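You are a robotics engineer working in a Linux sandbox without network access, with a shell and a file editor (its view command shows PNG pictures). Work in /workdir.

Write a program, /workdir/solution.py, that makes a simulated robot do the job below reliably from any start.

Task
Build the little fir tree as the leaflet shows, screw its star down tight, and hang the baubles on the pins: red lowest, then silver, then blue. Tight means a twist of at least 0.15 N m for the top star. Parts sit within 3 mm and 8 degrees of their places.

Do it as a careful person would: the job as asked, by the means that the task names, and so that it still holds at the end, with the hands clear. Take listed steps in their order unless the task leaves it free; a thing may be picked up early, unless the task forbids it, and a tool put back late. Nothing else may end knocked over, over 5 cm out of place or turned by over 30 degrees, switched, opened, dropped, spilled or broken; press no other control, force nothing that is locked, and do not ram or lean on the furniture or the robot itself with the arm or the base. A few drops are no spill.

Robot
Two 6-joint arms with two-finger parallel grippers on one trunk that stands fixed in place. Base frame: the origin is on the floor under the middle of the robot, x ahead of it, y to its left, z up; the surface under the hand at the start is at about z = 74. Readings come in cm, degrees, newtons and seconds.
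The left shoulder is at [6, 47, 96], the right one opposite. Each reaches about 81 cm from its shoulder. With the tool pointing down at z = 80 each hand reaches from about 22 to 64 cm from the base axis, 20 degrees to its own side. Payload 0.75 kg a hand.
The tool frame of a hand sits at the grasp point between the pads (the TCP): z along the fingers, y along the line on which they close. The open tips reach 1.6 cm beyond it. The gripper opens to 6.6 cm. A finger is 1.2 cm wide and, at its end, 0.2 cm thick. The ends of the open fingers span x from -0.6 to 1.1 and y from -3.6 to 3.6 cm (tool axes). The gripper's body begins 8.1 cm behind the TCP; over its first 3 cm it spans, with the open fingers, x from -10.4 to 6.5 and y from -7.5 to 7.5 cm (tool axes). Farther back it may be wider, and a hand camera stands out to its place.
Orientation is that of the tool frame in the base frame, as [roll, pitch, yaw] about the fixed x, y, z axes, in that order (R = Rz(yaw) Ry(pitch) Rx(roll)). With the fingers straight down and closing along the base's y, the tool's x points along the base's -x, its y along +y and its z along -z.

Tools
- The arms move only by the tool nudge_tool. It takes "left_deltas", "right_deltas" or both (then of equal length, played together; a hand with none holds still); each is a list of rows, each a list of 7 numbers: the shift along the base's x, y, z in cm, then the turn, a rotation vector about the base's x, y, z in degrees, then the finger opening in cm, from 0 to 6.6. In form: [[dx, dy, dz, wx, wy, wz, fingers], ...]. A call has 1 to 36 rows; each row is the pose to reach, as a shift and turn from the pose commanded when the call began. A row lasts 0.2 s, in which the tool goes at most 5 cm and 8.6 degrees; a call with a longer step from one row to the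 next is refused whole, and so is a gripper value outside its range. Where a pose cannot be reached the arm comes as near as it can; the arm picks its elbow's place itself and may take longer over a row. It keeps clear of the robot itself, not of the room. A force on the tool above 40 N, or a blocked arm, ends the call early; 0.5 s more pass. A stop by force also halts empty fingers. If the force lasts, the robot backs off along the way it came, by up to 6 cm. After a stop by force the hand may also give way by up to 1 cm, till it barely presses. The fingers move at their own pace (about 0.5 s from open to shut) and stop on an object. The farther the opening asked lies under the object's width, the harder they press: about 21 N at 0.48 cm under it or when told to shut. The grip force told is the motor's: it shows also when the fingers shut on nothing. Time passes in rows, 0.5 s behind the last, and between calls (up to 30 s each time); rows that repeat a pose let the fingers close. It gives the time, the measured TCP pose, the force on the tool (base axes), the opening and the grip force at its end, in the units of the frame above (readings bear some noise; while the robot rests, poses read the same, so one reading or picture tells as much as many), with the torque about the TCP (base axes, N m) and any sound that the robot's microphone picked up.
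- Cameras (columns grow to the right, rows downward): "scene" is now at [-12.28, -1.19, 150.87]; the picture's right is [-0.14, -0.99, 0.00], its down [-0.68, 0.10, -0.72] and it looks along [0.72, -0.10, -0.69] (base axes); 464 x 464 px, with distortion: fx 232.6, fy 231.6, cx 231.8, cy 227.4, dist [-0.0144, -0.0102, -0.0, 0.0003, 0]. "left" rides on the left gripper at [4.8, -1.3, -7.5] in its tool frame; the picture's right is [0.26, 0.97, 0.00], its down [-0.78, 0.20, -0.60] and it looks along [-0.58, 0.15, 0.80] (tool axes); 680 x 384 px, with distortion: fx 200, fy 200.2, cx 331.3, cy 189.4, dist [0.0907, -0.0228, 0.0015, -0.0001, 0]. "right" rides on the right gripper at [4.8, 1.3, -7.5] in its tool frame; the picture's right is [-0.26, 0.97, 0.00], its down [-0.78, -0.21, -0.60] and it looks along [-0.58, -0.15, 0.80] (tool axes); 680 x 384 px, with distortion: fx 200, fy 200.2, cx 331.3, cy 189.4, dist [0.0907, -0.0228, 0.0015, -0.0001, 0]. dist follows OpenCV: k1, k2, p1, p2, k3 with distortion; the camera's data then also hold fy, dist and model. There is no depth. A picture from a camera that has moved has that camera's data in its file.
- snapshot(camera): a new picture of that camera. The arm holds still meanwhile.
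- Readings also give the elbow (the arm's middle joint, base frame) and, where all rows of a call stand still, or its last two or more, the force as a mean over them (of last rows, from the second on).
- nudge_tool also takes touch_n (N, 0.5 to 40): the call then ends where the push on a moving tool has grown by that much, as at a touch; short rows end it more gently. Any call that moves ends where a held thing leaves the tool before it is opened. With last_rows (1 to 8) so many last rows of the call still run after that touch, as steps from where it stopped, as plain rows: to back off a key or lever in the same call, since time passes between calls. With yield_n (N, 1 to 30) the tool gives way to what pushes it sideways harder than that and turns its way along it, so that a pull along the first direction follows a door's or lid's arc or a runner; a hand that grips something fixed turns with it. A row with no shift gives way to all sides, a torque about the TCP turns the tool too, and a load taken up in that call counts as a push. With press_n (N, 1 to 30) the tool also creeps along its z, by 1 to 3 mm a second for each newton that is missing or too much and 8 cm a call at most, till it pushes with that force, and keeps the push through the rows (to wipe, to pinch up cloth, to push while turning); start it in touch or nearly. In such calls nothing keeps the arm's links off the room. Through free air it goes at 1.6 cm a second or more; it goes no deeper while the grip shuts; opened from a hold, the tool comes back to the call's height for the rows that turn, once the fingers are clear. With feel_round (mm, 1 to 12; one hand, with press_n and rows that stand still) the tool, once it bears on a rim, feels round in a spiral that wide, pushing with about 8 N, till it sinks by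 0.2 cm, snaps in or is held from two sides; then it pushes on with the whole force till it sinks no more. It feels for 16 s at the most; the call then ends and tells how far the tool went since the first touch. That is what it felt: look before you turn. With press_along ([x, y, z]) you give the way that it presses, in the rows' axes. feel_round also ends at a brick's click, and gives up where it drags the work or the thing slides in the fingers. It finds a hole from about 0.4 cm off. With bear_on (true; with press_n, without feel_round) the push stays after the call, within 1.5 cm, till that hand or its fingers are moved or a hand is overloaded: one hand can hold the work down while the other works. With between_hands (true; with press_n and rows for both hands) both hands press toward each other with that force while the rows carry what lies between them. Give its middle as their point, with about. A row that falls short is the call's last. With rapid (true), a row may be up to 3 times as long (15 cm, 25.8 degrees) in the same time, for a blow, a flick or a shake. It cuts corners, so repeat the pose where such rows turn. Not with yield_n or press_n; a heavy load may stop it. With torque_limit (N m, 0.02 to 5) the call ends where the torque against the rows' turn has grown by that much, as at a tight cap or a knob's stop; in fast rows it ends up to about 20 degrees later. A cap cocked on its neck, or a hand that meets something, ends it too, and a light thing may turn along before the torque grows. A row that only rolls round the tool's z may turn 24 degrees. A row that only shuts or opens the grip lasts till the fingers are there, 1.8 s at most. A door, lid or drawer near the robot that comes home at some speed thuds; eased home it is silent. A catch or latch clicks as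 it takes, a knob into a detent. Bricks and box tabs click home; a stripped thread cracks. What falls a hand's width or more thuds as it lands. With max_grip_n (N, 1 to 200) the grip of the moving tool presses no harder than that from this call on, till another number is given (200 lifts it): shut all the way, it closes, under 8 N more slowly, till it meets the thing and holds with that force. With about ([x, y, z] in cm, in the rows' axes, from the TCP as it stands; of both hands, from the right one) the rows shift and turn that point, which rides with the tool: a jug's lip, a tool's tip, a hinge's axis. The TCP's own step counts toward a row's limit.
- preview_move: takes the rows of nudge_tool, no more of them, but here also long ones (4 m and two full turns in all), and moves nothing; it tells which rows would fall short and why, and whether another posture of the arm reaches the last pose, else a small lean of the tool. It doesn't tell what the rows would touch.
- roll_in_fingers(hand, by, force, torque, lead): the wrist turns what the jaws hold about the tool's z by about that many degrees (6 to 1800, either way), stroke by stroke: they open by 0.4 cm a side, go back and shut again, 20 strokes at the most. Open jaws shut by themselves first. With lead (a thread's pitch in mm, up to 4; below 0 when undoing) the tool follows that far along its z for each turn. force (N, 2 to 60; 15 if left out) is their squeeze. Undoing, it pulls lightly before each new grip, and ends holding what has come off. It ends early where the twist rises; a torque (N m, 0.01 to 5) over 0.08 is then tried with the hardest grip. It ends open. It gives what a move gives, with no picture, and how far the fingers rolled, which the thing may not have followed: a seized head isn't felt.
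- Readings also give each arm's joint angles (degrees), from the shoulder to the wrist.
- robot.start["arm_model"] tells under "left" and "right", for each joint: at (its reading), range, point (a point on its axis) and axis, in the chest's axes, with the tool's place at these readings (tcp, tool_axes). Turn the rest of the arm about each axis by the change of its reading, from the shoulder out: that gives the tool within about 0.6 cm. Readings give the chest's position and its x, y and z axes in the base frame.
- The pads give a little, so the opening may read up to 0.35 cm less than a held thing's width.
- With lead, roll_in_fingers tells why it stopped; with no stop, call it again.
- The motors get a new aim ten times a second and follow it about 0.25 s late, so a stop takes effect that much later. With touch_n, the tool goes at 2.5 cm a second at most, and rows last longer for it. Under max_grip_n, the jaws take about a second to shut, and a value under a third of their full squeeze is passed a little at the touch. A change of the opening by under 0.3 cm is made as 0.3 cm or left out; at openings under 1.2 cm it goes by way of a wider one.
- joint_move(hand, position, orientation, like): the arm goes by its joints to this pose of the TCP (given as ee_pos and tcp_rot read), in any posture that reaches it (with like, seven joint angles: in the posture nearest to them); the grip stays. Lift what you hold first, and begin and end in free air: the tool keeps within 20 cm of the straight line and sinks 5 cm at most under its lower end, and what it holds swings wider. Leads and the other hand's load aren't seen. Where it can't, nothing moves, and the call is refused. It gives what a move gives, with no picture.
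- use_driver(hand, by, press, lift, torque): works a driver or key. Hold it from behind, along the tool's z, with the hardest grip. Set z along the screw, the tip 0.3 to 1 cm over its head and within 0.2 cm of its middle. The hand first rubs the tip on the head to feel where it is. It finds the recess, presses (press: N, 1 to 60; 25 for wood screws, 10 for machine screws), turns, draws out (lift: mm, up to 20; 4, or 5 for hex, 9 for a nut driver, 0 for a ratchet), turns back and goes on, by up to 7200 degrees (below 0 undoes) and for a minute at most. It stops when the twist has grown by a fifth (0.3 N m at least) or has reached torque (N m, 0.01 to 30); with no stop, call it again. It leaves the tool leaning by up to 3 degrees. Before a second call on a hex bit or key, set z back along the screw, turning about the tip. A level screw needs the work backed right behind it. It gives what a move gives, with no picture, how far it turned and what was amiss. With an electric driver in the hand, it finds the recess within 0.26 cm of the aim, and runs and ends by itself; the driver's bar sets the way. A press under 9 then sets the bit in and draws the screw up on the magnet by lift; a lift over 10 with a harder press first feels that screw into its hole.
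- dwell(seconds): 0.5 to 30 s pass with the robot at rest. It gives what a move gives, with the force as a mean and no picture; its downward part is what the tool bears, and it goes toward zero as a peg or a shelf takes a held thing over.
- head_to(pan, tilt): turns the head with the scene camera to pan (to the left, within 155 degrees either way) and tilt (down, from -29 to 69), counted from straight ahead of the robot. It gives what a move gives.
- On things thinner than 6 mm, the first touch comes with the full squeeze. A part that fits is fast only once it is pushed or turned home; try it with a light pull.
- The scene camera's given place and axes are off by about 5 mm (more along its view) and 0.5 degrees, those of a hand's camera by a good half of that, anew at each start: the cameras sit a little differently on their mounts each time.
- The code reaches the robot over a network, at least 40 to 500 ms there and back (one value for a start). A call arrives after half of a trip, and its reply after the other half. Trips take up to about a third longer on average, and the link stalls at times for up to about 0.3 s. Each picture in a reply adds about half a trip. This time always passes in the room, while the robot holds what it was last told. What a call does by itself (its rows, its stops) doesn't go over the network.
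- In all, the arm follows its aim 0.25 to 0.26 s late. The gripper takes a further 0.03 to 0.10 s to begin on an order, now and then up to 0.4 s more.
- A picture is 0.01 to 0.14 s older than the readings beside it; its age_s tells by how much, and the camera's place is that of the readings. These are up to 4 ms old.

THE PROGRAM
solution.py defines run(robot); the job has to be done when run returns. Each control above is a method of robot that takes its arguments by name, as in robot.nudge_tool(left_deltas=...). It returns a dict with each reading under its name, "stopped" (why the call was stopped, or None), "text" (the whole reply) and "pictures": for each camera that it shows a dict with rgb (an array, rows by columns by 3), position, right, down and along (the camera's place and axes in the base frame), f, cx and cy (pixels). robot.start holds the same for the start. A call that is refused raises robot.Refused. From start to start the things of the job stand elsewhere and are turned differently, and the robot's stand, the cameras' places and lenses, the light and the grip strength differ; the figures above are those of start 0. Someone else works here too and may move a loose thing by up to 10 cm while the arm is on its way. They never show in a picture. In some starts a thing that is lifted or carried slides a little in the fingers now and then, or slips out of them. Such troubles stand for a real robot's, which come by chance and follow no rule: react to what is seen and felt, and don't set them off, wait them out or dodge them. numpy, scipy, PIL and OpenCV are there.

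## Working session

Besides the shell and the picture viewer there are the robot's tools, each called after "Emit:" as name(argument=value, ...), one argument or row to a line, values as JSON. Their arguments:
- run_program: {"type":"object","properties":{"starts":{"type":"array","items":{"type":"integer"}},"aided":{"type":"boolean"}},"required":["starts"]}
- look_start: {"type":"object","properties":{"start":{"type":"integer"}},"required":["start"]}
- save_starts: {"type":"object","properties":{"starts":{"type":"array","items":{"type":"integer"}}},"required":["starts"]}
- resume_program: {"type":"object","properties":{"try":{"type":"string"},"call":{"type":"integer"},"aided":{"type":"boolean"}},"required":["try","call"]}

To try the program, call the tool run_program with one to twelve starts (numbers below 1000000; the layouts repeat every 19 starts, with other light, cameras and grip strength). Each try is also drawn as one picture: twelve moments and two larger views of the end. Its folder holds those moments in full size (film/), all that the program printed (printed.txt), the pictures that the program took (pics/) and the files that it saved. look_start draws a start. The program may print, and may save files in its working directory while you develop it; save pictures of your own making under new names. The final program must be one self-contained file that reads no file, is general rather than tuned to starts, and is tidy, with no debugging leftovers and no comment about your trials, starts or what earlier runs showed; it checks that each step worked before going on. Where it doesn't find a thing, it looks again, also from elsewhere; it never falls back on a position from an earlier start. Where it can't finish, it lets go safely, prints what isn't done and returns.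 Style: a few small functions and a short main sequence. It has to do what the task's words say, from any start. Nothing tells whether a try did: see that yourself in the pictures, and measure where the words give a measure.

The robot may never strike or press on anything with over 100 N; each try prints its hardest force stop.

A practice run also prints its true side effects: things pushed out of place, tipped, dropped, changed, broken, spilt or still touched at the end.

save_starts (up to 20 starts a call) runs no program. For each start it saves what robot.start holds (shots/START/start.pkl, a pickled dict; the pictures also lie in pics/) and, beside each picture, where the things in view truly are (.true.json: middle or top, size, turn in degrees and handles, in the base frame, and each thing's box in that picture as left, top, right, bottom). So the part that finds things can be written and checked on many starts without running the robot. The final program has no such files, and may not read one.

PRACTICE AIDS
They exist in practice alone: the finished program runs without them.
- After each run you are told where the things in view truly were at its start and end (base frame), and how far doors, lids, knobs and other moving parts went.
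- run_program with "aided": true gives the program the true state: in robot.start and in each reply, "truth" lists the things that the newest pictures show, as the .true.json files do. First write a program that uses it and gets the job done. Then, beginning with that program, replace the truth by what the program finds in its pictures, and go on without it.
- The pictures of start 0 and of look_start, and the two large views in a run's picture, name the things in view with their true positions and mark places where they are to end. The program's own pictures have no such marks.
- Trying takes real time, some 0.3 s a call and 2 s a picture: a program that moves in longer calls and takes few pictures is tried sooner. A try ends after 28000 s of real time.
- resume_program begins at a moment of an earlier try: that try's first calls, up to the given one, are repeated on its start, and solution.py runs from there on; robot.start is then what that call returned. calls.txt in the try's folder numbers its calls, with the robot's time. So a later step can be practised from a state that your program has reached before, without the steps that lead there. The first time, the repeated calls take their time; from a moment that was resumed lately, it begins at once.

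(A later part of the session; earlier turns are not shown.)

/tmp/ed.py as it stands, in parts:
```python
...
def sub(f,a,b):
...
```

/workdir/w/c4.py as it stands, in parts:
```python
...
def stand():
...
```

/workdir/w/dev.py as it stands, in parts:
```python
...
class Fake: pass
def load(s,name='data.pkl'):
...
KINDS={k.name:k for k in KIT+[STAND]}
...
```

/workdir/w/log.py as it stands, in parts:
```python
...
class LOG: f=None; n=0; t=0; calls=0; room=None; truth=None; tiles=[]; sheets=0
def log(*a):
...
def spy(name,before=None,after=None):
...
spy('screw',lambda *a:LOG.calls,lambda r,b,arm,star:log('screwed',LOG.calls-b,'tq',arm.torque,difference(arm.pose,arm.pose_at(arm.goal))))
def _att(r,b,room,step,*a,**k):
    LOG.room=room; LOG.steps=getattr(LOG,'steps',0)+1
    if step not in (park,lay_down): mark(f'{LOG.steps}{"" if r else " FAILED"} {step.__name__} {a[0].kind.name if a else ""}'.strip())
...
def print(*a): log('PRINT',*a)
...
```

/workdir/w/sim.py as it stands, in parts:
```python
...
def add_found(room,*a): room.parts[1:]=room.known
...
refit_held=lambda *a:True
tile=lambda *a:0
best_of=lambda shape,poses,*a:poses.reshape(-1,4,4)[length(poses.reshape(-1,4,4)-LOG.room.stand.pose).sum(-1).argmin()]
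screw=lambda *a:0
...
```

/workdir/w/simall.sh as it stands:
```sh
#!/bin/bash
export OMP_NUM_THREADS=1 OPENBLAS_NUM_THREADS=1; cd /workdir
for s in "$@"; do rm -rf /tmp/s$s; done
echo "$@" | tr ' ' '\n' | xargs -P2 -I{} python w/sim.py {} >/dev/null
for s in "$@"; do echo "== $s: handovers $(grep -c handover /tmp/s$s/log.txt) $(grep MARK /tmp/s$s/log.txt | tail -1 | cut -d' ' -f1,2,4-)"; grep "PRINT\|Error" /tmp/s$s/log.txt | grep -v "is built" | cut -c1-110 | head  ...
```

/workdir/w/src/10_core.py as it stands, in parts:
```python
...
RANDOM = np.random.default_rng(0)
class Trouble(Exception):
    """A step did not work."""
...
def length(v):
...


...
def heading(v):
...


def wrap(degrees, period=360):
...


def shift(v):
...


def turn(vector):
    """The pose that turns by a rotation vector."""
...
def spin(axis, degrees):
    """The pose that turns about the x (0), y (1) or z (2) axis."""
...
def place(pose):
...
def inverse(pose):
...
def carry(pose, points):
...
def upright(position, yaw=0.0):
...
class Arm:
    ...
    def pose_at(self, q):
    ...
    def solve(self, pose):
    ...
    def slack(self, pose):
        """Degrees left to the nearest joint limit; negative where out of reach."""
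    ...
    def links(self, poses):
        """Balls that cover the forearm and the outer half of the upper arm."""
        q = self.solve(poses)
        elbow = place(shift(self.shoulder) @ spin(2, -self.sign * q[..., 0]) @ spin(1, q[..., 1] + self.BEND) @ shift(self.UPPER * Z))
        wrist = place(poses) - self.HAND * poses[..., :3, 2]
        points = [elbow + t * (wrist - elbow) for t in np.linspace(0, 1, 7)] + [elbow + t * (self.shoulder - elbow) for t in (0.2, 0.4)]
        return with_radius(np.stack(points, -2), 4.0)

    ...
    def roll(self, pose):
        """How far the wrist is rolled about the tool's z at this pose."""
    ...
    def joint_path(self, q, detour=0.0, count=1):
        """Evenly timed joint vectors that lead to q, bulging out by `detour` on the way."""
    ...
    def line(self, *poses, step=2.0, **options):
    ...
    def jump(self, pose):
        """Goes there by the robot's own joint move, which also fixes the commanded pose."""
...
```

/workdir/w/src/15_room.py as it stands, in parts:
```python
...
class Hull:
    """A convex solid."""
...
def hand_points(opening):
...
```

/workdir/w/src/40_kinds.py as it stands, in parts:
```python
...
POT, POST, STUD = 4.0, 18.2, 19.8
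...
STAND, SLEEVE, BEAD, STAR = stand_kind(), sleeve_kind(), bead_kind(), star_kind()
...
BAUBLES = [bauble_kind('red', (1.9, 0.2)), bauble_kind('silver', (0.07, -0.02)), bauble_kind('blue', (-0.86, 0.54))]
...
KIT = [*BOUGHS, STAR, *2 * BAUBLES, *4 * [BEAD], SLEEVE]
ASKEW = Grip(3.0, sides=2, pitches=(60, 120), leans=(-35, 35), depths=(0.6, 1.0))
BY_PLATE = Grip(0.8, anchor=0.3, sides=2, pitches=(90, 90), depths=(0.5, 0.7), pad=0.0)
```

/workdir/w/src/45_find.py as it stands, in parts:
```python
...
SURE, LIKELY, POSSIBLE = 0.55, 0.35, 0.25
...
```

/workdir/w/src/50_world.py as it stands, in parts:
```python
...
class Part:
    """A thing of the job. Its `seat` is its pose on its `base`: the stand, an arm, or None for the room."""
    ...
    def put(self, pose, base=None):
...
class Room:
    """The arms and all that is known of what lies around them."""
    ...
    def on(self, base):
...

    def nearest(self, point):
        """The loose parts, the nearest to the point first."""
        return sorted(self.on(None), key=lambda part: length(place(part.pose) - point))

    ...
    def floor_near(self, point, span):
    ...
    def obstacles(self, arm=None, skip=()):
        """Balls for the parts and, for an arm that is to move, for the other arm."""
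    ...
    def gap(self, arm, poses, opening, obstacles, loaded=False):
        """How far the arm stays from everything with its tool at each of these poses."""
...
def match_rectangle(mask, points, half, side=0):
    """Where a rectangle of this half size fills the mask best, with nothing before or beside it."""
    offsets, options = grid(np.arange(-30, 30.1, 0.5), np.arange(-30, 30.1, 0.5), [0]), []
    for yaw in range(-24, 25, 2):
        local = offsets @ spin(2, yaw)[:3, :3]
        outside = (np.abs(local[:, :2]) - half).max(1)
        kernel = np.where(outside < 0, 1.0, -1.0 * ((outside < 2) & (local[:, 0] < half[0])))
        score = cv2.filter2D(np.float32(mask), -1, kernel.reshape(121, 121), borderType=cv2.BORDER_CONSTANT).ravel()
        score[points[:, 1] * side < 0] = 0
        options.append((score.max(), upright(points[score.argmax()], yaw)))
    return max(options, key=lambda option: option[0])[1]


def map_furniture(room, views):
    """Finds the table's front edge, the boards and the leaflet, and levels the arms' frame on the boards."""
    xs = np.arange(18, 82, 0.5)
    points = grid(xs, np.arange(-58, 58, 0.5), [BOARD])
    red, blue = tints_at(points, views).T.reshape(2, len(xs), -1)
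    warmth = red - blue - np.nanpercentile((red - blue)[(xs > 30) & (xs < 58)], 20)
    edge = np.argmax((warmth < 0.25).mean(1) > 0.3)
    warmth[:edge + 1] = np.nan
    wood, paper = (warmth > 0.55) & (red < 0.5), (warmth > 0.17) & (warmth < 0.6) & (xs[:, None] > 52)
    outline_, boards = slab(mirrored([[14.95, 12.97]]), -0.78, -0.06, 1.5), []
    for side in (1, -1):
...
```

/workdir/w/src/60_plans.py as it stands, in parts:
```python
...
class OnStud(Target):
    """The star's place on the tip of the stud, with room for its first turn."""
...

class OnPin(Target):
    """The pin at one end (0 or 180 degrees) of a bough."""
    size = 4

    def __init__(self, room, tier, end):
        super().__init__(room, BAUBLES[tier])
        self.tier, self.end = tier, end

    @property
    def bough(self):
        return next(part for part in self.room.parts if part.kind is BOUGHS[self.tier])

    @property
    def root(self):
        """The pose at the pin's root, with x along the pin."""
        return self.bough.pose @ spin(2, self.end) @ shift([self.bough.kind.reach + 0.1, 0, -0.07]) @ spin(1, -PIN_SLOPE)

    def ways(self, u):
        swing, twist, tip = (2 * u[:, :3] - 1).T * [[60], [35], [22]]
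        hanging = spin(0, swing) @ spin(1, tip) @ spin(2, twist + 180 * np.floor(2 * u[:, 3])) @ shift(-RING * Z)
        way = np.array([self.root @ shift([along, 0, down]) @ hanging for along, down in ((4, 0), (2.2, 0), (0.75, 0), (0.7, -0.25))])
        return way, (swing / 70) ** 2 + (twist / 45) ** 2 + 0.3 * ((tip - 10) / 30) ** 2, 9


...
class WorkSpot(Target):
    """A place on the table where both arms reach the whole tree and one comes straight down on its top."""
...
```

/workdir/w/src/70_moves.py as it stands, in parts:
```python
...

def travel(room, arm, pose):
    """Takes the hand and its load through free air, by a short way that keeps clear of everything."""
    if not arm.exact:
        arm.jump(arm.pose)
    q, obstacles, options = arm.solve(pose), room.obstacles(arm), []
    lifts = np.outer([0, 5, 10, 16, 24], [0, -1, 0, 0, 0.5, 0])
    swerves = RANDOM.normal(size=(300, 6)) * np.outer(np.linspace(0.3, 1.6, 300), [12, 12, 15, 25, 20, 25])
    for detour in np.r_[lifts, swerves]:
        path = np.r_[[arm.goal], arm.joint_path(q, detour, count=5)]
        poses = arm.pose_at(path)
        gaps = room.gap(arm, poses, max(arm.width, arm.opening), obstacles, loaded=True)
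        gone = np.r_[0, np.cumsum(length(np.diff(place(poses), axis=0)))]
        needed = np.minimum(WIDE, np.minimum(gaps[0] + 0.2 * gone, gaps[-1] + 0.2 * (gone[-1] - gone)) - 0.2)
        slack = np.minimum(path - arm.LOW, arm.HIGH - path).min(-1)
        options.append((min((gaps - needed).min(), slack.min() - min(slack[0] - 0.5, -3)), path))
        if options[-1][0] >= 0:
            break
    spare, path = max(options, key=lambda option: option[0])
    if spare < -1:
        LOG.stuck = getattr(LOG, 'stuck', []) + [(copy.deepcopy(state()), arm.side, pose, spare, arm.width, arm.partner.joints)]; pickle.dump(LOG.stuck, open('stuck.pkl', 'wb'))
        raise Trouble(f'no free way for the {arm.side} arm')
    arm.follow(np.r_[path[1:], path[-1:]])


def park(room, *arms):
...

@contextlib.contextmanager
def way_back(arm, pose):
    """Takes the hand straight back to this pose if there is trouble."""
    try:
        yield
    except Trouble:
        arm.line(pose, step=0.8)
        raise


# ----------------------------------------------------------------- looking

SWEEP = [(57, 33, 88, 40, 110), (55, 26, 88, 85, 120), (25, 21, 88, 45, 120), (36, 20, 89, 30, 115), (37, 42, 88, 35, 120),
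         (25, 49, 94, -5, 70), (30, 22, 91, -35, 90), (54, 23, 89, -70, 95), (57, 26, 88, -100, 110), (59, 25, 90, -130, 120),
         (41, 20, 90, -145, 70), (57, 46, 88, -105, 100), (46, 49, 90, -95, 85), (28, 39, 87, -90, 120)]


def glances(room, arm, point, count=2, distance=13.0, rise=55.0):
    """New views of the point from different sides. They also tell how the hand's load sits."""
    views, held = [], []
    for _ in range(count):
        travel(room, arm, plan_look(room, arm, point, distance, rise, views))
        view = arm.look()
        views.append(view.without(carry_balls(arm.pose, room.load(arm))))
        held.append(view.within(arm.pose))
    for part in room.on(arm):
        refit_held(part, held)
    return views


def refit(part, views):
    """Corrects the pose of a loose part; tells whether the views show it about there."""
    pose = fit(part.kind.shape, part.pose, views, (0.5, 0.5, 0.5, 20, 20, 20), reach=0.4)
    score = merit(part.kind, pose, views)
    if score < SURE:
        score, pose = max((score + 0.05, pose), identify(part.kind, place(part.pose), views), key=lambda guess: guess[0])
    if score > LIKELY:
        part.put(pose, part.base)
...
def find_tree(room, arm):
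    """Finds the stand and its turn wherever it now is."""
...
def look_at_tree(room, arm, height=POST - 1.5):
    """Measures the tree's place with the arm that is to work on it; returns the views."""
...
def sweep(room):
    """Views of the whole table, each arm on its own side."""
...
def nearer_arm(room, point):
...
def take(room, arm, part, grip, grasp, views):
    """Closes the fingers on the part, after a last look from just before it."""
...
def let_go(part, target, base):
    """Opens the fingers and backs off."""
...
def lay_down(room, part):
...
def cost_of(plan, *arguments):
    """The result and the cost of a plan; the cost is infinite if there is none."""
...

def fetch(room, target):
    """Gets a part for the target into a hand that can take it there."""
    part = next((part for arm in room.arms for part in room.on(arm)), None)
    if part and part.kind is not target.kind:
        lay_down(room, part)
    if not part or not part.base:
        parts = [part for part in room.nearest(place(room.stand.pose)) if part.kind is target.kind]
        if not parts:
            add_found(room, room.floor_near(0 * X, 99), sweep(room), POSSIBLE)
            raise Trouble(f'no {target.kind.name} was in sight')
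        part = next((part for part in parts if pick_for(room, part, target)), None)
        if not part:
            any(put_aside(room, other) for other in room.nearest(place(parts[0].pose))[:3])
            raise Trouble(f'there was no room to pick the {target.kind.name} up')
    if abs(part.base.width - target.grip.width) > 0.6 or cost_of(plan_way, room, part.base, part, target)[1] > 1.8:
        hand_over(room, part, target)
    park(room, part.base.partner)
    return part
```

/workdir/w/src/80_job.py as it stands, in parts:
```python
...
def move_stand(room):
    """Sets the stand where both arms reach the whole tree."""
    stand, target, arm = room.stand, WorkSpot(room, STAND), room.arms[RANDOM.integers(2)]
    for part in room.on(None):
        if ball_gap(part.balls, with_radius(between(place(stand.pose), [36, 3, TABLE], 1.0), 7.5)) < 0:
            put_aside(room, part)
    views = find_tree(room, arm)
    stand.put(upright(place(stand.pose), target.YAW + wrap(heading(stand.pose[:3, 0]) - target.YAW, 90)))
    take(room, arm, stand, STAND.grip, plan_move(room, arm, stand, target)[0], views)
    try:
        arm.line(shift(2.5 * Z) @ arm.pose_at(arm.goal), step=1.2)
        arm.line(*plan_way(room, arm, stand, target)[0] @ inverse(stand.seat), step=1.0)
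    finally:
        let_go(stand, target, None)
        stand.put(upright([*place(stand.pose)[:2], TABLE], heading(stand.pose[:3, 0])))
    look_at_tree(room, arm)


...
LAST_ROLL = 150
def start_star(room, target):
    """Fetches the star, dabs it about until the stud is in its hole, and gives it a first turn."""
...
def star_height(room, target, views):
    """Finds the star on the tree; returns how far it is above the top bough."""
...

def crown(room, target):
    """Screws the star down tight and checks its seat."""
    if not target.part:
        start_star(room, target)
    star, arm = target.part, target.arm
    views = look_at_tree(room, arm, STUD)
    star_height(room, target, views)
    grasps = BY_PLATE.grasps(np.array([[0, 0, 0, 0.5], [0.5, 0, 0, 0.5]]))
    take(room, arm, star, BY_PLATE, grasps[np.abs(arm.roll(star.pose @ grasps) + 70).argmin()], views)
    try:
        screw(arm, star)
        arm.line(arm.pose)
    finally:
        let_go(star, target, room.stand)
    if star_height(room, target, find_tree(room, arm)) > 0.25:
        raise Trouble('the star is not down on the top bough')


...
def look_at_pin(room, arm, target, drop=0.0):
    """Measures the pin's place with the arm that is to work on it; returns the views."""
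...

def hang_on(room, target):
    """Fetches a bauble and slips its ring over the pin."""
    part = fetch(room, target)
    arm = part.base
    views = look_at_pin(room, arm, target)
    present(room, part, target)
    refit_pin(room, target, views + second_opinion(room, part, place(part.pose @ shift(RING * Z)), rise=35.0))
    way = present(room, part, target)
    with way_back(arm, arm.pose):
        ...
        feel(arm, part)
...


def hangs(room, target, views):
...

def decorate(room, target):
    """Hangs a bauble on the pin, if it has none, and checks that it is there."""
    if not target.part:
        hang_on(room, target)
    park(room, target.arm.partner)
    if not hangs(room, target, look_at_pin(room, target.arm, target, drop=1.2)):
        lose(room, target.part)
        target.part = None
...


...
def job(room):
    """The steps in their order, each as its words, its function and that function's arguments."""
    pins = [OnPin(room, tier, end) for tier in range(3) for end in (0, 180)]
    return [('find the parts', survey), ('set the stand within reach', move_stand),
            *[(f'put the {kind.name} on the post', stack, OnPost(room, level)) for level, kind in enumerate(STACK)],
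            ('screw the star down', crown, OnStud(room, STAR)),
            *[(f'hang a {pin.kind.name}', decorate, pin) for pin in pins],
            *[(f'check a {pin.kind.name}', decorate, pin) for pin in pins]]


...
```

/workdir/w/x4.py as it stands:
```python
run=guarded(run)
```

```bash
cd /workdir; export OMP_NUM_THREADS=1 OPENBLAS_NUM_THREADS=1; ls /tmp/s*/stuck.pkl; cat > w/k8.py <<'E'
exec(open('/workdir/w/dev.py').read())
def fromstate(S):
    rb=Fake(); rb.start=dict(pickle.load(open('/workdir/shots/0/start.pkl','rb')),**S['start'])
    room=Room(rb); room.front=S['front']; room.steps=[Hull(p) for p in S['steps']]; room.solids=[Hull(p) for p in S['solids']]
    for a,d in zip(room.arms,S['arms']): a.__dict__.update(d); a.joints=a.goal
    room.parts=[Part(KINDS[n],T) for n,b,T in S['parts']]; room.stand=room.parts[0]
    for p,(n,b,T) in zip(room.parts,S['parts']): p.base={None:None,'stand':room.stand,'left':room.arms[0],'right':room.arms[1]}[b]
    return room
if __name__=='__main__':
  for f in sys.argv[1:]:
    for S,side,pose,spare,w,pj in pickle.load(open(f,'rb')):
        room=fromstate(S); arm=room.arms[side=='right']; print(f,S['call'],side,spare,'from',arm.goal,place(arm.pose),'to',arm.solve(pose),place(pose),'stand',place(room.stand.pose))
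        path=np.r_[[arm.goal],arm.joint_path(arm.solve(pose),0,5)]; P=arm.pose_at(path); pts=carry(P,hand_points(w))
        for so in room.solids: print(so.gap(pts).min(-1).round(0)[::2], (so.gap(arm.links(P)[...,:3]).min(-1)-4).round(0)[::2])
E
python w/k8.py /tmp/s*/stuck.pkl
```

```text
/tmp/s0/stuck.pkl
/tmp/s1/stuck.pkl
/tmp/s6/stuck.pkl
/tmp/s7/stuck.pkl
/tmp/s0/stuck.pkl 62 left -1.089773178100586 from [ 35.98  39.79  73.2   53.66  44.79 -82.31] [48.89  1.87 90.28] to [  76.13   58.51   50.97  -62.13   62.71 -155.51] [ 36.31 -10.26  85.66] stand [48.  -7.6 74. ]
[15. 13. 11. 10.  8.  7.  6.  5.  5.  5.  5.  5.  5.  5.  5.  5.  6.  7.  8.] [25. 25. 25. 24. 24. 24. 23. 23. 23. 22. 22. 22. 21. 21. 20. 20. 19. 19. 19.]
[23. 21. 20. 18. 17. 14. 12. 11.  9.  9.  7.  6.  6.  5.  5.  5.  5.  5.  5.] [18. 18. 18. 17. 17. 17. 16. 15. 14. 13. 13. 12. 10. 10.  9.  9.  8.  8.  8.]
[25. 25. 25. 24. 25. 25. 25. 26. 27. 28. 29. 30. 30. 31. 31. 31. 32. 32. 33.] [ 4.  3.  3.  3.  2.  2.  2.  2.  1.  1.  1.  1.  0. -0.  0.  1.  1.  1.  2.]
[36. 36. 34. 33. 32. 31. 30. 29. 28. 28. 27. 26. 25. 24. 23. 23. 22. 21. 19.] [49. 47. 45. 44. 42. 40. 39. 37. 36. 34. 33. 31. 30. 29. 28. 27. 25. 25. 24.]
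[ 9.  7.  5.  4.  2.  1.  0. -1. -1. -1. -1. -1. -1. -1. -1. -1.  0.  1.  2.] [19. 19. 19. 18. 18. 18. 17. 17. 17. 16. 16. 16. 15. 15. 14. 14. 13. 13. 13.]
[10. 11. 12. 13. 14. 14. 15. 15. 16. 16. 16. 16. 16. 16. 17. 17. 19. 20. 22.] [19. 19. 20. 21. 22. 22. 23. 24. 25. 27. 28. 29. 30. 32. 33. 35. 36. 38. 40.]
/tmp/s0/stuck.pkl 689 left -1.002227783203125 from [ 29.57 -28.   113.02  -0.83  90.05   9.54] [ 26.  36. 108.] to [ 72.39  59.02  55.32 -79.01  46.46 -88.72] [ 39.98 -13.07  85.74] stand [48.  -7.6 74. ]
[32. 32. 32. 31. 30. 30. 29. 28. 27. 26. 24. 23. 21. 18. 16. 13. 10.  7.] [36. 36. 36. 36. 36. 36. 36. 35. 35. 34. 33. 32. 31. 29. 26. 23. 20. 17.]
[21. 21. 21. 20. 19. 20. 20. 20. 18. 18. 16. 14. 12. 11. 10.  9.  8.  6.] [25. 25. 25. 25. 25. 25. 25. 24. 24. 23. 22. 21. 20. 18. 15. 12.  9.  6.]
[ 8. 10. 11. 12. 12. 13. 14. 16. 18. 19. 20. 22. 24. 27. 30. 33. 35. 37.] [10. 10. 10. 10. 10. 10. 10.  9.  9.  8.  7.  6.  5.  4.  3.  1.  0.  1.]
[64. 62. 59. 55. 52. 48. 45. 43. 39. 37. 34. 33. 31. 28. 26. 24. 21. 19.] [69. 66. 63. 61. 58. 55. 52. 49. 46. 43. 40. 38. 35. 33. 31. 29. 27. 26.]
[45. 43. 41. 38. 35. 33. 30. 28. 26. 25. 24. 23. 22. 22. 22. 21. 22. 22.] [56. 54. 52. 50. 48. 47. 45. 44. 43. 42. 41. 40. 40. 39. 39. 39. 39. 39.]
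/tmp/s1/stuck.pkl 65 left -1.0978584289550781 from [ 19.47  38.08  87.12  67.68  68.92 147.17] [46.95 14.22 88.69] to [ 74.43  60.05  39.59 -61.58  90.3  125.89] [38.18 -3.09 91.4 ] stand [43.2  4.8 74. ]
[11.  9.  8.  7.  6.  5.  4.  4.  4.  4.  5.  6.  7.  8. 11. 13.] [21. 21. 21. 21. 21. 21. 21. 22. 22. 22. 22. 22. 22. 22. 23. 23.]
[20. 19. 19. 19. 18. 17. 16. 16. 15. 15. 14. 13. 12. 11. 10.  8.] [18. 18. 18. 18. 17. 17. 17. 17. 15. 14. 14. 13. 12. 11. 12. 12.]
[22. 21. 21. 21. 21. 21. 22. 22. 23. 23. 23. 23. 25. 28. 31. 33.] [ 4.  4.  3.  3.  3.  2.  2.  2.  1.  1.  0. -0. -0.  0.  1.  2.]
[47. 46. 45. 44. 44. 42. 41. 40. 38. 37. 34. 31. 29. 26. 24. 22.] [63. 60. 57. 54. 51. 49. 46. 43. 40. 37. 35. 32. 30. 27. 25. 23.]
[ 5.  3.  2.  1. -0. -1. -2. -2. -2. -2. -1. -0.  1.  2.  5.  7.] [15. 15. 15. 15. 15. 15. 15. 16. 16. 16. 16. 16. 16. 16. 17. 17.]
[10. 10. 10. 10. 11. 11. 12. 12. 13. 14. 14. 14. 15. 16. 18. 21.] [13. 14. 14. 15. 15. 16. 17. 19. 20. 22. 24. 27. 29. 32. 35. 38.]
/tmp/s1/stuck.pkl 142 right -1.3644485473632812 from [  80.56   59.24   49.69  -63.42   75.03 -159.21] [32.74  8.65 86.61] to [  28.79   61.37   40.04   76.85   76.49 -143.21] [51.5  -0.44 93.92] stand [43.2  4.8 74. ]
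[ 9.  7.  5.  3.  2.  2.  2.  2.  2.  2.  3.  5.  7.  9. 12. 14.] [18. 19. 19. 19. 19. 19. 19. 20. 20. 20. 20. 20. 21. 21. 21. 21.]
[ 2.  3.  3.  4.  4.  5.  6.  8.  9. 11. 14. 16. 18. 21. 23. 26.] [ 7.  8.  8.  8.  8.  9. 10. 11. 12. 13. 13. 13. 13. 13. 13. 12.]
[20. 21. 23. 24. 25. 25. 26. 26. 27. 28. 29. 30. 30. 30. 32. 35.] [23. 23. 24. 25. 26. 27. 29. 30. 32. 34. 36. 38. 41. 44. 46. 49.]
[33. 32. 31. 31. 30. 30. 30. 29. 28. 28. 27. 27. 26. 27. 26. 28.] [ 2.  2.  2.  1.  1.  1.  0. -0. -1. -1. -2. -1. -1. -0.  1.  1.]
[ 3.  1. -1. -3. -4. -4. -4. -4. -4. -4. -3. -1.  1.  3.  6.  8.] [12. 13. 13. 13. 13. 13. 13. 14. 14. 14. 14. 14. 15. 15. 15. 15.]
[26. 23. 21. 19. 18. 17. 16. 16. 15. 14. 13. 12. 11. 10.  9.  7.] [43. 41. 38. 35. 33. 30. 27. 25. 23. 20. 18. 16. 14. 12. 11.  9.]
[ 3.  1. -1. -3. -4. -4. -4. -4. -4. -4. -3. -1.  1.  3.  6.  8.] [12. 13. 13. 13. 13. 13. 13. 14. 14. 14. 14. 14. 15. 15. 15. 15.]
[26. 23. 21. 19. 18. 17. 16. 16. 15. 14. 13. 12. 11. 10.  9.  7.] [43. 41. 38. 35. 33. 30. 27. 25. 23. 20. 18. 16. 14. 12. 11.  9.]
/tmp/s1/stuck.pkl 206 left -1.102142333984375 from [  23.72   60.43   35.98   56.39   89.98 -137.13] [52.07  8.57 91.25] to [  77.17   60.09   46.91  -62.94   93.5  -156.04] [35.27 -1.6  88.67] stand [43.2  4.8 74. ]
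[14. 11.  9.  7.  6.  5.  4.  4.  4.  4.  5.  6.  8. 10.] [24. 24. 23. 23. 23. 22. 22. 21. 21. 21. 20. 20. 20. 19.]
[29. 26. 24. 22. 19. 17. 14. 12. 10.  8.  6.  5.  5.  5.] [13. 13. 13. 13. 13. 13. 13. 13. 12. 11. 10.  9.  9.  8.]
[31. 28. 26. 24. 25. 26. 25. 24. 25. 26. 28. 29. 30. 31.] [ 2.  1.  1.  0. -1. -1. -2. -1. -1.  0.  1.  1.  1.  2.]
[41. 40. 39. 37. 36. 35. 33. 32. 30. 28. 26. 24. 23. 22.] [55. 52. 48. 45. 41. 38. 36. 33. 31. 29. 27. 25. 24. 23.]
[ 8.  5.  3.  1. -0. -1. -2. -2. -2. -2. -1.  0.  2.  4.] [18. 18. 17. 17. 17. 16. 16. 15. 15. 15. 14. 14. 14. 13.]
[ 5.  7.  8.  9. 10. 11. 12. 14. 15. 16. 17. 19. 21. 23.] [ 7.  9. 11. 12. 14. 17. 19. 21. 24. 27. 30. 33. 36. 39.]
[ 8.  5.  3.  1. -0. -1. -2. -2. -2. -2. -1.  0.  2.  4.] [18. 18. 17. 17. 17. 16. 16. 15. 15. 15. 14. 14. 14. 13.]
[ 5.  7.  8.  9. 10. 11. 12. 14. 15. 16. 17. 19. 21. 23.] [ 7.  9. 11. 12. 14. 17. 19. 21. 24. 27. 30. 33. 36. 39.]
[ 8.  5.  3.  1. -0. -1. -2. -2. -2. -2. -1.  0.  2.  4.] [18. 18. 17. 17. 17. 16. 16. 15. 15. 15. 14. 14. 14. 13.]
[ 5.  7.  8.  9. 10. 11. 12. 14. 15. 16. 17. 19. 21. 23.] [ 7.  9. 11. 12. 14. 17. 19. 21. 24. 27. 30. 33. 36. 39.]
/tmp/s1/stuck.pkl 365 left -1.1873760223388672 from [29.27 46.06 84.53 57.63 76.85 50.12] [37.41 10.55 82.11] to [ 76.06  59.71  54.05 -64.44  85.8  -38.  ] [36.51 -1.36 85.4 ] stand [36.02  4.55 74.  ]
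[ 5.  4.  4.  3.  2.  1.  0. -0. -0. -1. -1. -1. -0.  1.  2.  3.  4.  6.  6.] [15. 15. 15. 15. 15. 15. 15. 15. 15. 15. 15. 15. 15. 16. 16. 16. 16. 16. 16.]
[16. 15. 14. 14. 13. 13. 12. 12. 11. 11. 10.  9.  9.  9.  8.  7.  6.  5.  3.] [16. 16. 15. 15. 14. 13. 13. 13. 13. 12. 10. 10.  9.  8.  7.  6.  5.  5.  5.]
[19. 18. 18. 18. 18. 19. 19. 19. 20. 20. 21. 21. 23. 24. 26. 27. 28. 30. 32.] [ 2.  2.  2.  1.  1.  1.  1.  1.  0.  0. -0. -0. -1. -0.  0.  1.  1.  1.  2.]
[44. 44. 43. 42. 41. 41. 40. 39. 38. 35. 33. 31. 30. 28. 27. 25. 24. 23. 22.] [55. 53. 51. 49. 47. 45. 43. 42. 40. 38. 36. 35. 33. 31. 30. 29. 27. 26. 25.]
[11. 11. 11. 11. 12. 12. 13. 14. 15. 16. 18. 19. 19. 20. 21. 21. 21. 22. 24.] [15. 16. 17. 18. 18. 19. 20. 22. 23. 24. 26. 27. 29. 31. 32. 34. 36. 39. 41.]
/tmp/s6/stuck.pkl 75 right -1.2865886688232422 from [ 23.13  58.92  55.59  89.7   76.84 153.11] [53.69 -5.48 91.91] to [ 73.02  59.84  42.01 -64.2   80.18 141.1 ] [40.41  5.1  90.63] stand [50.   3.2 74. ]
[11. 10.  8.  7.  5.  3.  2.  1.  1.  1.  2.  2.  3.  4.  6.  9. 12.] [16. 16. 17. 17. 17. 18. 18. 18. 19. 19. 19. 20. 20. 20. 21. 21. 22.]
[26. 25. 23. 22. 21. 20. 18. 17. 16. 15. 15. 14. 13. 12. 11.  9.  9.] [13. 13. 13. 13. 13. 13. 13. 13. 13. 13. 13. 11. 11. 11. 10. 10. 11.]
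[39. 37. 36. 35. 35. 35. 34. 33. 33. 32. 32. 31. 29. 27. 26. 24. 23.] [57. 54. 52. 49. 46. 44. 42. 39. 37. 35. 33. 31. 29. 28. 26. 25. 24.]
[28. 27. 25. 24. 23. 22. 22. 22. 22. 22. 23. 24. 25. 27. 29. 30. 32.] [ 2.  1.  1.  1.  0. -0. -1. -2. -2. -2. -1. -1. -0.  0.  1.  1.  1.]
[ 5.  4.  2.  1. -1. -3. -4. -5. -5. -5. -4. -4. -3. -2.  0.  3.  6.] [10. 10. 11. 11. 11. 12. 12. 12. 13. 13. 13. 14. 14. 14. 15. 15. 16.]
[ 4.  5.  6.  7.  7.  8.  9. 10. 11. 12. 13. 13. 13. 14. 15. 17. 19.] [ 5.  6.  8.  9. 10. 12. 14. 16. 18. 20. 22. 24. 26. 29. 31. 34. 37.]
/tmp/s7/stuck.pkl 62 left -1.1370296478271484 from [ 28.45  38.12  79.36  57.42  46.66 -51.62] [51.51  8.43 88.79] to [  73.71   59.53   49.41  -60.67   70.16 -154.98] [38.73 -6.65 85.39] stand [50.  -2.4 74. ]
[12. 11. 10.  9.  8.  8.  6.  6.  5.  4.  4.  4.  4.  4.  4.  4.  4.  4.  5.  6.  6.  8.] [24. 24. 24. 23. 23. 23. 23. 22. 22. 22. 22. 21. 21. 21. 21. 20. 20. 20. 19. 19. 19. 18.]
[25. 24. 23. 22. 21. 20. 19. 18. 17. 14. 13. 11. 10.  9.  8.  7.  7.  6.  6.  6.  6.  6.] [19. 19. 18. 18. 18. 17. 17. 16. 15. 15. 15. 14. 14. 12. 11. 11. 10.  9.  8.  8.  8.  7.]
[27. 26. 25. 24. 23. 23. 23. 23. 23. 24. 24. 25. 25. 26. 27. 28. 29. 30. 30. 30. 31. 32.] [ 4.  4.  3.  3.  3.  3.  2.  2.  2.  2.  1.  1.  1.  1.  0. -0. -0.  0.  1.  1.  1.  2.]
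[41. 41. 40. 39. 38. 36. 35. 34. 33. 33. 32. 31. 31. 30. 29. 28. 27. 26. 25. 24. 23. 22.] [55. 54. 52. 50. 48. 47. 45. 43. 42. 40. 38. 37. 35. 34. 32. 31. 30. 28. 27. 26. 25. 24.]
[ 6.  5.  4.  3.  2.  2.  0. -0. -1. -2. -2. -2. -2. -2. -2. -2. -2. -2. -1. -0.  0.  2.] [18. 18. 18. 17. 17. 17. 17. 16. 16. 16. 16. 15. 15. 15. 15. 14. 14. 14. 13. 13. 13. 12.]
[ 7.  8.  9.  9. 10. 10. 11. 11. 12. 12. 13. 13. 14. 14. 14. 14. 14. 15. 16. 17. 18. 20.] [16. 16. 17. 17. 18. 18. 19. 20. 21. 22. 22. 23. 25. 26. 27. 28. 29. 31. 32. 34. 36. 37.]
/tmp/s7/stuck.pkl 127 left -1.3518142700195312 from [ 22.97  59.58  52.45  82.35  73.57 150.16] [54.74  5.73 90.28] to [ 72.64  60.69  43.29 -73.04  73.73 146.15] [42.08 -6.96 91.42] stand [50.  -2.4 74. ]
[10.  9.  7.  5.  3.  2.  1.  1.  1.  1.  1.  2.  3.  4.  7.  9. 12.] [17. 17. 17. 17. 18. 18. 18. 18. 18. 19. 19. 19. 19. 19. 20. 20. 20.]
[27. 26. 24. 23. 23. 21. 20. 19. 18. 17. 17. 16. 14. 12. 10. 10.  8.] [13. 13. 13. 13. 13. 13. 13. 13. 13. 12. 12. 11. 11. 10.  9.  9.  9.]
[29. 28. 26. 25. 25. 24. 24. 23. 23. 23. 23. 24. 25. 27. 29. 31. 33.] [ 2.  2.  1.  1.  0. -0. -1. -1. -2. -2. -1. -1. -0.  0.  1.  1.  2.]
[39. 38. 36. 36. 36. 36. 35. 34. 33. 33. 32. 31. 29. 27. 26. 24. 22.] [57. 54. 51. 49. 46. 44. 42. 39. 37. 35. 33. 31. 29. 28. 26. 25. 24.]
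[ 4.  3.  1. -1. -3. -4. -5. -5. -5. -5. -5. -4. -3. -2.  1.  3.  6.] [11. 11. 11. 11. 12. 12. 12. 12. 12. 13. 13. 13. 13. 13. 14. 14. 14.]
[ 2.  3.  4.  5.  6.  6.  7.  8.  9.  9.  9. 10. 10. 11. 13. 15. 18.] [ 5.  6.  8.  9. 10. 12. 14. 15. 17. 19. 21. 24. 26. 28. 31. 33. 36.]
[ 4.  3.  1. -1. -3. -4. -5. -5. -5. -5. -5. -4. -3. -2.  1.  3.  6.] [11. 11. 11. 11. 12. 12. 12. 12. 12. 13. 13. 13. 13. 13. 14. 14. 14.]
[ 2.  3.  4.  5.  6.  6.  7.  8.  9.  9.  9. 10. 10. 11. 13. 15. 18.] [ 5.  6.  8.  9. 10. 12. 14. 15. 17. 19. 21. 24. 26. 28. 31. 33. 36.]
/tmp/s7/stuck.pkl 287 left -1.2246366500854493 from [ 39.53  45.16  67.97  19.28  69.64 -13.  ] [42.57  8.8  82.13] to [  73.27   59.47   45.21  -29.95   94.57 -141.45] [30.47  0.07 82.19] stand [36.    4.02 74.  ]
[6. 6. 5. 5. 5. 5. 5. 4. 4. 4. 4. 4. 4. 5. 5. 5. 6.] [23. 23. 23. 23. 23. 22. 22. 22. 22. 22. 22. 21. 21. 21. 21. 21. 20.]
[19. 18. 16. 16. 15. 14. 12. 11. 10.  7.  5.  4.  4.  3.  2.  3.  2.] [17. 17. 16. 15. 15. 15. 15. 14. 13. 12. 12. 10. 10. 10. 10. 10.  9.]
[22. 22. 22. 22. 23. 23. 24. 25. 25. 26. 26. 27. 29. 29. 30. 31. 32.] [ 2.  2.  2.  1.  1.  1.  1.  0.  0. -0. -0. -0.  0.  1.  1.  1.  2.]
[38. 35. 34. 32. 31. 30. 29. 28. 28. 28. 29. 28. 28. 26. 25. 24. 22.] [45. 44. 42. 40. 39. 37. 36. 34. 33. 32. 30. 29. 28. 27. 26. 25. 24.]
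[14. 15. 15. 16. 17. 18. 19. 19. 21. 22. 23. 24. 25. 27. 28. 28. 29.] [21. 22. 23. 24. 25. 26. 27. 28. 29. 30. 32. 33. 35. 36. 38. 40. 41.]
/tmp/s7/stuck.pkl 289 left -1.1276931762695312 from [ 38.18  45.26  69.96  26.35  63.2  -35.22] [43.56  7.41 81.78] to [  73.93   58.46   48.63  -33.14   90.51 -137.24] [30.96 -0.22 81.83] stand [36.    4.02 74.  ]
[5. 5. 5. 4. 4. 4. 4. 3. 3. 3. 3. 3. 4. 4. 5. 5.] [22. 22. 22. 22. 22. 21. 21. 21. 21. 21. 21. 20. 20. 20. 20. 20.]
[19. 18. 17. 16. 15. 13. 12. 10.  8.  6.  5.  3.  2.  2.  1.  2.] [17. 17. 17. 16. 15. 14. 14. 14. 12. 12. 11.  9.  9.  9.  9.  9.]
[23. 23. 23. 23. 24. 24. 25. 25. 25. 26. 27. 28. 29. 30. 30. 32.] [ 2.  2.  2.  1.  1.  1.  1.  0.  0. -0. -0.  0.  0.  1.  1.  2.]
[37. 35. 34. 32. 31. 30. 29. 29. 29. 29. 29. 28. 27. 25. 24. 23.] [46. 45. 43. 41. 39. 38. 36. 35. 33. 31. 30. 29. 27. 26. 25. 24.]
[13. 14. 15. 16. 17. 17. 18. 20. 21. 22. 23. 25. 26. 27. 28. 28.] [20. 21. 22. 23. 24. 25. 27. 28. 29. 31. 32. 34. 36. 38. 40. 42.]
```

```bash
cd /workdir; cat w/ed.py; python - <<'E'
exec(open('w/ed.py').read())
sub('10','[elbow + t * (self.shoulder - elbow) for t in (0.2, 0.4)]','[0.8 * elbow + 0.2 * self.shoulder]')
sub('10','Balls that cover the forearm and the outer half of the upper arm.','Balls that cover the forearm and the elbow.')
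sub('40',"leans=(-35, 35), depths=(0.6, 1.0))","leans=(-35, 35), depths=(0.6, 1.6))")
sub('70','''def travel(room, arm, pose):
    """Takes the hand and its load through free air, by a short way that keeps clear of everything."""
    if not arm.exact:
        arm.jump(arm.pose)
    q,''','''def free_path(room, arm, pose):
    """A short joint path to the pose that keeps the hand and its load clear of everything, and the room it has to spare."""
    q,''')
sub('70','''    spare, path = max(options, key=lambda option: option[0])
    if spare < -1:
''','''    return max(options, key=lambda option: option[0])


def travel(room, arm, pose):
    """Takes the hand through free air, by way of its rest if need be."""
    if not arm.exact:
        arm.jump(arm.pose)
    spare, path = free_path(room, arm, pose)
    if spare < -0.6 and pose is not arm.rest:
        park(room, arm)
        spare, path = free_path(room, arm, pose)
    if spare < -1:
''')
sub('80','''    stand, target, arm = room.stand, WorkSpot(room, STAND), room.arms[RANDOM.integers(2)]
''','''    stand, target = room.stand, WorkSpot(room, STAND)
''')
sub('80','''    views = find_tree(room, arm)
    stand.put(upright(place(stand.pose), target.YAW + wrap(heading(stand.pose[:3, 0]) - target.YAW, 90)))
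    take(''','''    find_tree(room, room.arms[1])
    stand.put(upright(place(stand.pose), target.YAW + wrap(heading(stand.pose[:3, 0]) - target.YAW, 90)))
    park(room, *room.arms)
    arm = min(room.arms, key=lambda arm: cost_of(plan_move, room, arm, stand, target)[1])
    views = look_at_tree(room, arm)
    take(''')
sub('60','''class OnPin(Target):
    """The pin at one end (0 or 180 degrees) of a bough."""
    size = 4

    def __init__(self, room, tier, end):
        super().__init__(room, BAUBLES[tier])
        self.tier, self.end = tier, end
''','''class OnPin(Target):
    """The pin at one `end` (0 or 180 degrees) of a bough."""
    size = 4

    def __init__(self, room, tier):
        super().__init__(room, BAUBLES[tier])
        self.tier, self.end = tier, 0

    def choose_end(self, arm):
        """Takes the free pin that is nearest to the arm."""
        hung = [part for part in self.room.on(self.room.stand) if part.kind is self.kind]
        self.end = 0
        along = self.root[:3, 0] * [1, 1, 0]
        towards = place(self.bough.pose) - place(hung[0].pose) if hung else arm.shoulder - place(self.bough.pose)
        self.end = 0 if along @ towards > 0 else 180
''')
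sub('80','''def crown(room, target):
    """Screws the star down tight and checks its seat."""
    if not target.part:
        start_star(room, target)
    star, arm = target.part, target.arm
    views = look_at_tree(room, arm, STUD)
    star_height(room, target, views)
    grasps = BY_PLATE.grasps(np.array([[0, 0, 0, 0.5], [0.5, 0, 0, 0.5]]))
    take(room, arm, star, BY_PLATE, grasps[np.abs(arm.roll(star.pose @ grasps) + 70).argmin()], views)
    try:
        screw(arm, star)
        arm.line(arm.pose)
    finally:
        let_go(star, target, room.stand)
    if star_height(room, target, find_tree(room, arm)) > 0.25:
        raise Trouble('the star is not down on the top bough')
''','''@contextlib.contextmanager
def holding_star(room, target):
    """Holds the star that is on the tree, with the wrist ready for a clockwise turn."""
    star, arm = target.part, target.arm
    park(room, arm.partner)
    views = look_at_tree(room, arm, STUD)
    star_height(room, target, views)
    grasps = BY_PLATE.grasps(np.array([[0, 0, 0, 0.5], [0.5, 0, 0, 0.5]]))
    take(room, arm, star, BY_PLATE, grasps[np.abs(arm.roll(star.pose @ grasps) + 70).argmin()], views)
    try:
        yield
        arm.line(arm.pose)
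    finally:
        let_go(star, target, room.stand)


def crown(room, target):
    """Screws the star down tight and checks its seat."""
    if not target.part:
        start_star(room, target)
    with holding_star(room, target):
        screw(target.arm, target.part)
    if star_height(room, target, find_tree(room, target.arm)) > 0.25:
        raise Trouble('the star is not down on the top bough')


def turn_tree(room, top, degrees):
    """Turns the whole tree clockwise by its tight star."""
    while degrees > 10:
        with holding_star(room, top):
            arm, axis = top.arm, shift(place(top.part.pose))
            stroke, before = min(degrees, LAST_ROLL - arm.roll(arm.pose)), room.stand.pose
            arm.line(*axis @ spin(2, np.linspace(0, -stroke, 12)) @ inverse(axis) @ arm.pose, step=0.8)
            room.stand.put(before @ spin(2, -stroke))
        find_tree(room, arm)
        degrees -= stroke
''')
sub('80','''def hang_on(room, target):
    """Fetches a bauble and slips its ring over the pin."""
    part = fetch(room, target)
''','''def easiest_turn(room, target):
    """Chooses the pin; returns by how much the tree should turn so that the next bauble is easily hung there."""
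    part = loose_parts(room, target.kind)[0]
    arm, start, options = nearer_arm(room, place(part.pose)), room.stand.pose, []
    target.choose_end(arm)
    facing = heading(target.root[:3, 0]) - heading(arm.shoulder - place(start))
    for degrees in np.r_[0, np.sort((facing + np.array([-55, -10, 30])) % 360)]:
        room.stand.put(start @ spin(2, -degrees))
        options.append((cost_of(plan_move, room, arm, part, target)[1] + 0.3 * (degrees > 0), degrees))
        if options[-1][0] < 1.2:
            break
    room.stand.put(start)
    return min(options)[1]


def hang_on(room, target, top):
    """Fetches a bauble and slips its ring over the pin."""
    if not room.held():
        turn_tree(room, top, easiest_turn(room, target))
    part = fetch(room, target)
''')
sub('80','''def decorate(room, target):
    """Hangs a bauble on the pin, if it has none, and checks that it is there."""
    if not target.part:
        hang_on(room, target)
    park(room, target.arm.partner)
    if not hangs(room, target, look_at_pin(room, target.arm, target, drop=1.2)):
''','''def decorate(room, target, top):
    """Hangs a bauble on the pin, if it has none, and checks that it is there."""
    if not target.part:
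        hang_on(room, target, top)
    arm = nearer_arm(room, place(target.root))
    park(room, arm.partner)
    if not hangs(room, target, look_at_pin(room, arm, target, drop=1.2)):
''')
sub('80','''    pins = [OnPin(room, tier, end) for tier in range(3) for end in (0, 180)]
''','''    top, pins = OnStud(room, STAR), [OnPin(room, tier) for tier in (0, 0, 1, 1, 2, 2)]
''')
sub('80','crown, OnStud(room, STAR)),','crown, top),')
sub('80',"hang a {pin.kind.name}', decorate, pin)","hang a {pin.kind.name}', decorate, pin, top)")
sub('80',"check a {pin.kind.name}', decorate, pin)","check a {pin.kind.name}', decorate, pin, top)")
sub('70','''def fetch(room, target):
    """Gets a part for the target into a hand that can take it there."""
    part = next((part for arm in room.arms for part in room.on(arm)), None)
    if part and part.kind is not target.kind:
        lay_down(room, part)
    if not part or not part.base:
        parts = [part for part in room.nearest(place(room.stand.pose)) if part.kind is target.kind]
        if not parts:
            add_found(room, room.floor_near(0 * X, 99), sweep(room), POSSIBLE)
            raise Trouble(f'no {target.kind.name} was in sight')
''','''def loose_parts(room, kind):
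    """The loose parts of this kind; if none is known, the whole table is searched."""
    parts = [part for part in room.nearest(place(room.stand.pose)) if part.kind is kind]
    if not parts:
        add_found(room, room.floor_near(0 * X, 99), sweep(room), POSSIBLE)
        raise Trouble(f'no {kind.name} was in sight')
    return parts


def fetch(room, target):
    """Gets a part for the target into a hand that can take it there."""
    part = room.held()
    if part and part.kind is not target.kind:
        lay_down(room, part)
    if not room.held():
        parts = loose_parts(room, target.kind)
''')
sub('50','''    def nearest(self, point):''','''    def held(self):
        return next((part for arm in self.arms for part in self.on(arm)), None)

    def nearest(self, point):''')
sub('w/sim.py','tile=lambda *a:0','tile=lambda *a:0\nspot_pot=lambda room,f=spot_pot:place(room.stand.pose) if getattr(LOG,"steps",0) else f(room)')
sub('w/log.py',"def _att(","spy('turn_tree',lambda room,top,d:heading(room.stand.pose[:3,0]),lambda r,b,room,top,d:d>10 and log('turned by %.0f asked %.0f'%((b-heading(room.stand.pose[:3,0]))%360,d)))\ndef _att(")
E
w/build.sh w/log.py w/x4.py; (w/simall.sh 3 4 6 0 > /tmp/simall.txt 2>&1 &); sleep 330; cat /tmp/simall.txt
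```

```text
import sys
def sub(f,a,b):
    p='/workdir/w/'+(f if f.endswith('.py') else 'src/'+[x for x in __import__('os').listdir('/workdir/w/src') if x.startswith(f)][0]); s=open(p).read()
    assert s.count(a)==1,(f,a[:60],s.count(a)); open(p,'w').write(s.replace(a,b))
2158 solution.py
== 3: handovers 1 754 1717s 25 decorate blue bauble cpu 63
== 4: handovers 1 511 1140s 14 FAILED decorate red bauble cpu 66
476 1044s PRINT no free way for the left arm
481 1056s PRINT no free way for the left arm
486 1076s PRINT no free way for the left arm
491 1090s PRINT no free way for the left arm
== 6: handovers 1 635 1371s 17 FAILED decorate silver bauble cpu 86
219 463s PRINT there was no room to pick the long bough up
600 1281s PRINT no free way for the left arm
605 1294s PRINT no free way for the left arm
610 1306s PRINT no free way for the left arm
== 0: handovers 1 632 1368s 17 FAILED decorate silver bauble cpu 87
221 472s PRINT there was no room to pick the long bough up
597 1277s PRINT no free way for the left arm
602 1290s PRINT no free way for the left arm
607 1303s PRINT no free way for the left armTraceback (most recent call last):
  File "<stdin>", line 189, in <module>
  File "<string>", line 3, in sub
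FileNotFoundError: [Errno 2] No such file or directory: '/workdir/w/w/sim.py'
```

```bash
cd /workdir; export OMP_NUM_THREADS=1 OPENBLAS_NUM_THREADS=1; python - <<'E'
exec(open('w/ed.py').read())
sub('sim.py','tile=lambda *a:0','tile=lambda *a:0\nspot_pot=lambda room,f=spot_pot:place(room.stand.pose) if getattr(LOG,"steps",0) else f(room)')
sub('log.py',"def _att(","spy('turn_tree',lambda room,top,d:heading(room.stand.pose[:3,0]),lambda r,b,room,top,d:d>10 and log('turned by %.0f asked %.0f'%((b-heading(room.stand.pose[:3,0]))%360,d)))\ndef _att(")
E
grep -B6 -m1 "no free way" /tmp/s4/log.txt | cut -c1-150; cat > w/k9.py <<'E'
exec(open('/workdir/w/k8.py').read().split("if __name__")[0])
for f in sys.argv[1:]:
    for S,side,pose,spare,w,pj in pickle.load(open(f,'rb'))[:1]:
        room=fromstate(S); arm=room.arms[side=='right']; print(f,S['call'],side,spare,'from',arm.goal,place(arm.pose),'to',arm.solve(pose),place(pose),'stand',place(room.stand.pose),heading(room.stand.pose[:3,0]),w,arm.opening)
        path=np.r_[[arm.goal],arm.joint_path(arm.solve(pose),0,5)]; P=arm.pose_at(path); print(room.gap(arm,P,w,room.obstacles(arm)).round(1)[-8:], arm.slack(P)[-8:])
E
python w/k9.py /tmp/s4/stuck.pkl /tmp/s6/stuck.pkl /tmp/s0/stuck.pkl
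```

```text
471 1030s MARK 13 crown star cpu 34
471 1030s plan red bauble right cost 2.67 pitch 60
471 1030s plan red bauble right cost 1.07 pitch 84
471 1030s plan red bauble right cost 0.97 pitch 76
471 1030s plan red bauble right cost 1.66 pitch 71
475 1040s star height 0.00 0.70 [ 0.    0.   21.55]
476 1044s PRINT no free way for the left arm
/tmp/s4/stuck.pkl 476 left -9.689999999999998 from [ 29.58 -27.97 113.04  -0.83  90.     9.55] [ 26.  36. 108.] to [ 43.11  53.18  11.31  -0.   115.51  43.11] [ 46.4    9.2  102.45] stand [46.4  9.2 74. ] -32.00000000011233 2.1 2.1
[15.4 14.2 12.2 10.7  9.1  7.2  5.   2.6] [ 19.27  17.29  15.26  13.16  11.03   4.73  -3.98 -12.69]
/tmp/s6/stuck.pkl 600 left -9.689999999999998 from [ 29.51 -27.96 112.99  -0.82  90.03   9.47] [ 26.  36. 108.] to [ 44.86  55.63  11.31  -0.   113.06  44.86] [ 50.     3.2  102.45] stand [50.   3.2 74. ] -31.99999999948277 2.1 2.1
[14.6 13.4 12.  10.4  8.5  6.3  4.   1.9] [ 19.15  17.47  15.75  14.01  10.76   2.95  -4.88 -12.69]
/tmp/s0/stuck.pkl 597 left -9.689999999999998 from [ 29.57 -28.   113.02  -0.83  90.05   9.54] [ 26.  36. 108.] to [ 52.44  57.7   11.31  -0.   110.99  52.44] [ 48.    -7.6  102.45] stand [48.  -7.6 74. ] -27.999999999999506 2.1 2.1
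[13.6 12.3 10.8  9.1  7.2  5.2  3.   3.1] [ 19.05  17.62  16.18  14.74   8.16   1.18  -5.78 -12.69]
```

```bash
cd /workdir; python - <<'E'
exec(open('w/ed.py').read())
sub('80','''    star, arm = target.part, target.arm
    park(room, arm.partner)
''','''    star = target.part
    arm = min(room.arms, key=lambda arm: length(arm.shoulder - place(star.pose)))
    park(room, arm.partner)
''')
sub('80','''        yield
        arm.line(arm.pose)''','''        yield arm
        arm.line(arm.pose)''')
sub('80','''    with holding_star(room, target):
        screw(target.arm, target.part)
    if star_height(room, target, find_tree(room, target.arm))''','''    with holding_star(room, target) as arm:
        screw(arm, target.part)
    if star_height(room, target, find_tree(room, arm))''')
sub('80','''        with holding_star(room, top):
            arm, axis = top.arm, shift(place(top.part.pose))
            stroke, before = min(degrees, LAST_ROLL - arm.roll(arm.pose)), room.stand.pose
''','''        with holding_star(room, top) as arm:
            axis, before = shift(place(top.part.pose)), room.stand.pose
            stroke = min(degrees, LAST_ROLL - arm.roll(arm.pose))
''')
E
grep -n "def roll" -A3 w/src/10_core.py; w/build.sh w/log.py w/x4.py; timeout 500 w/simall.sh 3 4 6 0; grep -h "turned by" /tmp/s3/log.txt /tmp/s4/log.txt /tmp/s0/log.txt /tmp/s6/log.txt; cat w/x5.py
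```

```text
193:    def roll(self, pose):
194-        """How far the wrist is rolled about the tool's z at this pose."""
195-        return -self.sign * self.solve(pose)[..., 5]
196-
2160 solution.py
== 3: handovers 1 809 1891s 25 decorate blue bauble cpu 71
== 4: handovers 1 808 1868s 25 decorate blue bauble cpu 74
== 6: handovers 1 851 1917s 25 decorate blue bauble cpu 90
218 463s PRINT there was no room to pick the long bough up
== 0: handovers 1 847 1946s 25 decorate blue bauble cpu 91
220 472s PRINT there was no room to pick the long bough up
504 1124s turned by 217 asked 217
563 1290s turned by 178 asked 180
646 1490s turned by 90 asked 92
742 1719s turned by 90 asked 92
490 1084s turned by 35 asked 33
570 1287s turned by 227 asked 223
742 1697s turned by 133 asked 131
543 1173s turned by 214 asked 214
626 1398s turned by 270 asked 270
684 1544s turned by 182 asked 180
779 1771s turned by 90 asked 88
563 1230s turned by 262 asked 258
635 1414s turned by 221 asked 221
692 1553s turned by 178 asked 180
785 1758s turned by 90 asked 92
@guarded
def run(robot):
    room=restore(robot,dict(pickle.load(open('/workdir/runs/019_start22/states.pkl','rb')))['done9']); LOG.calls=423
    room.stand.put(room.stand.pose@spin(2,-3))
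    for p in room.on(room.stand):
        if p.kind is BOUGHS[4]: p.seat=p.seat@spin(2,3)
    for p in room.parts: p.lay=p.pose
    steps=job(room)[12:]
    while steps and attempt(room,*steps[0][1:],tries=4): steps.pop(0)
    stand_back(room)
```

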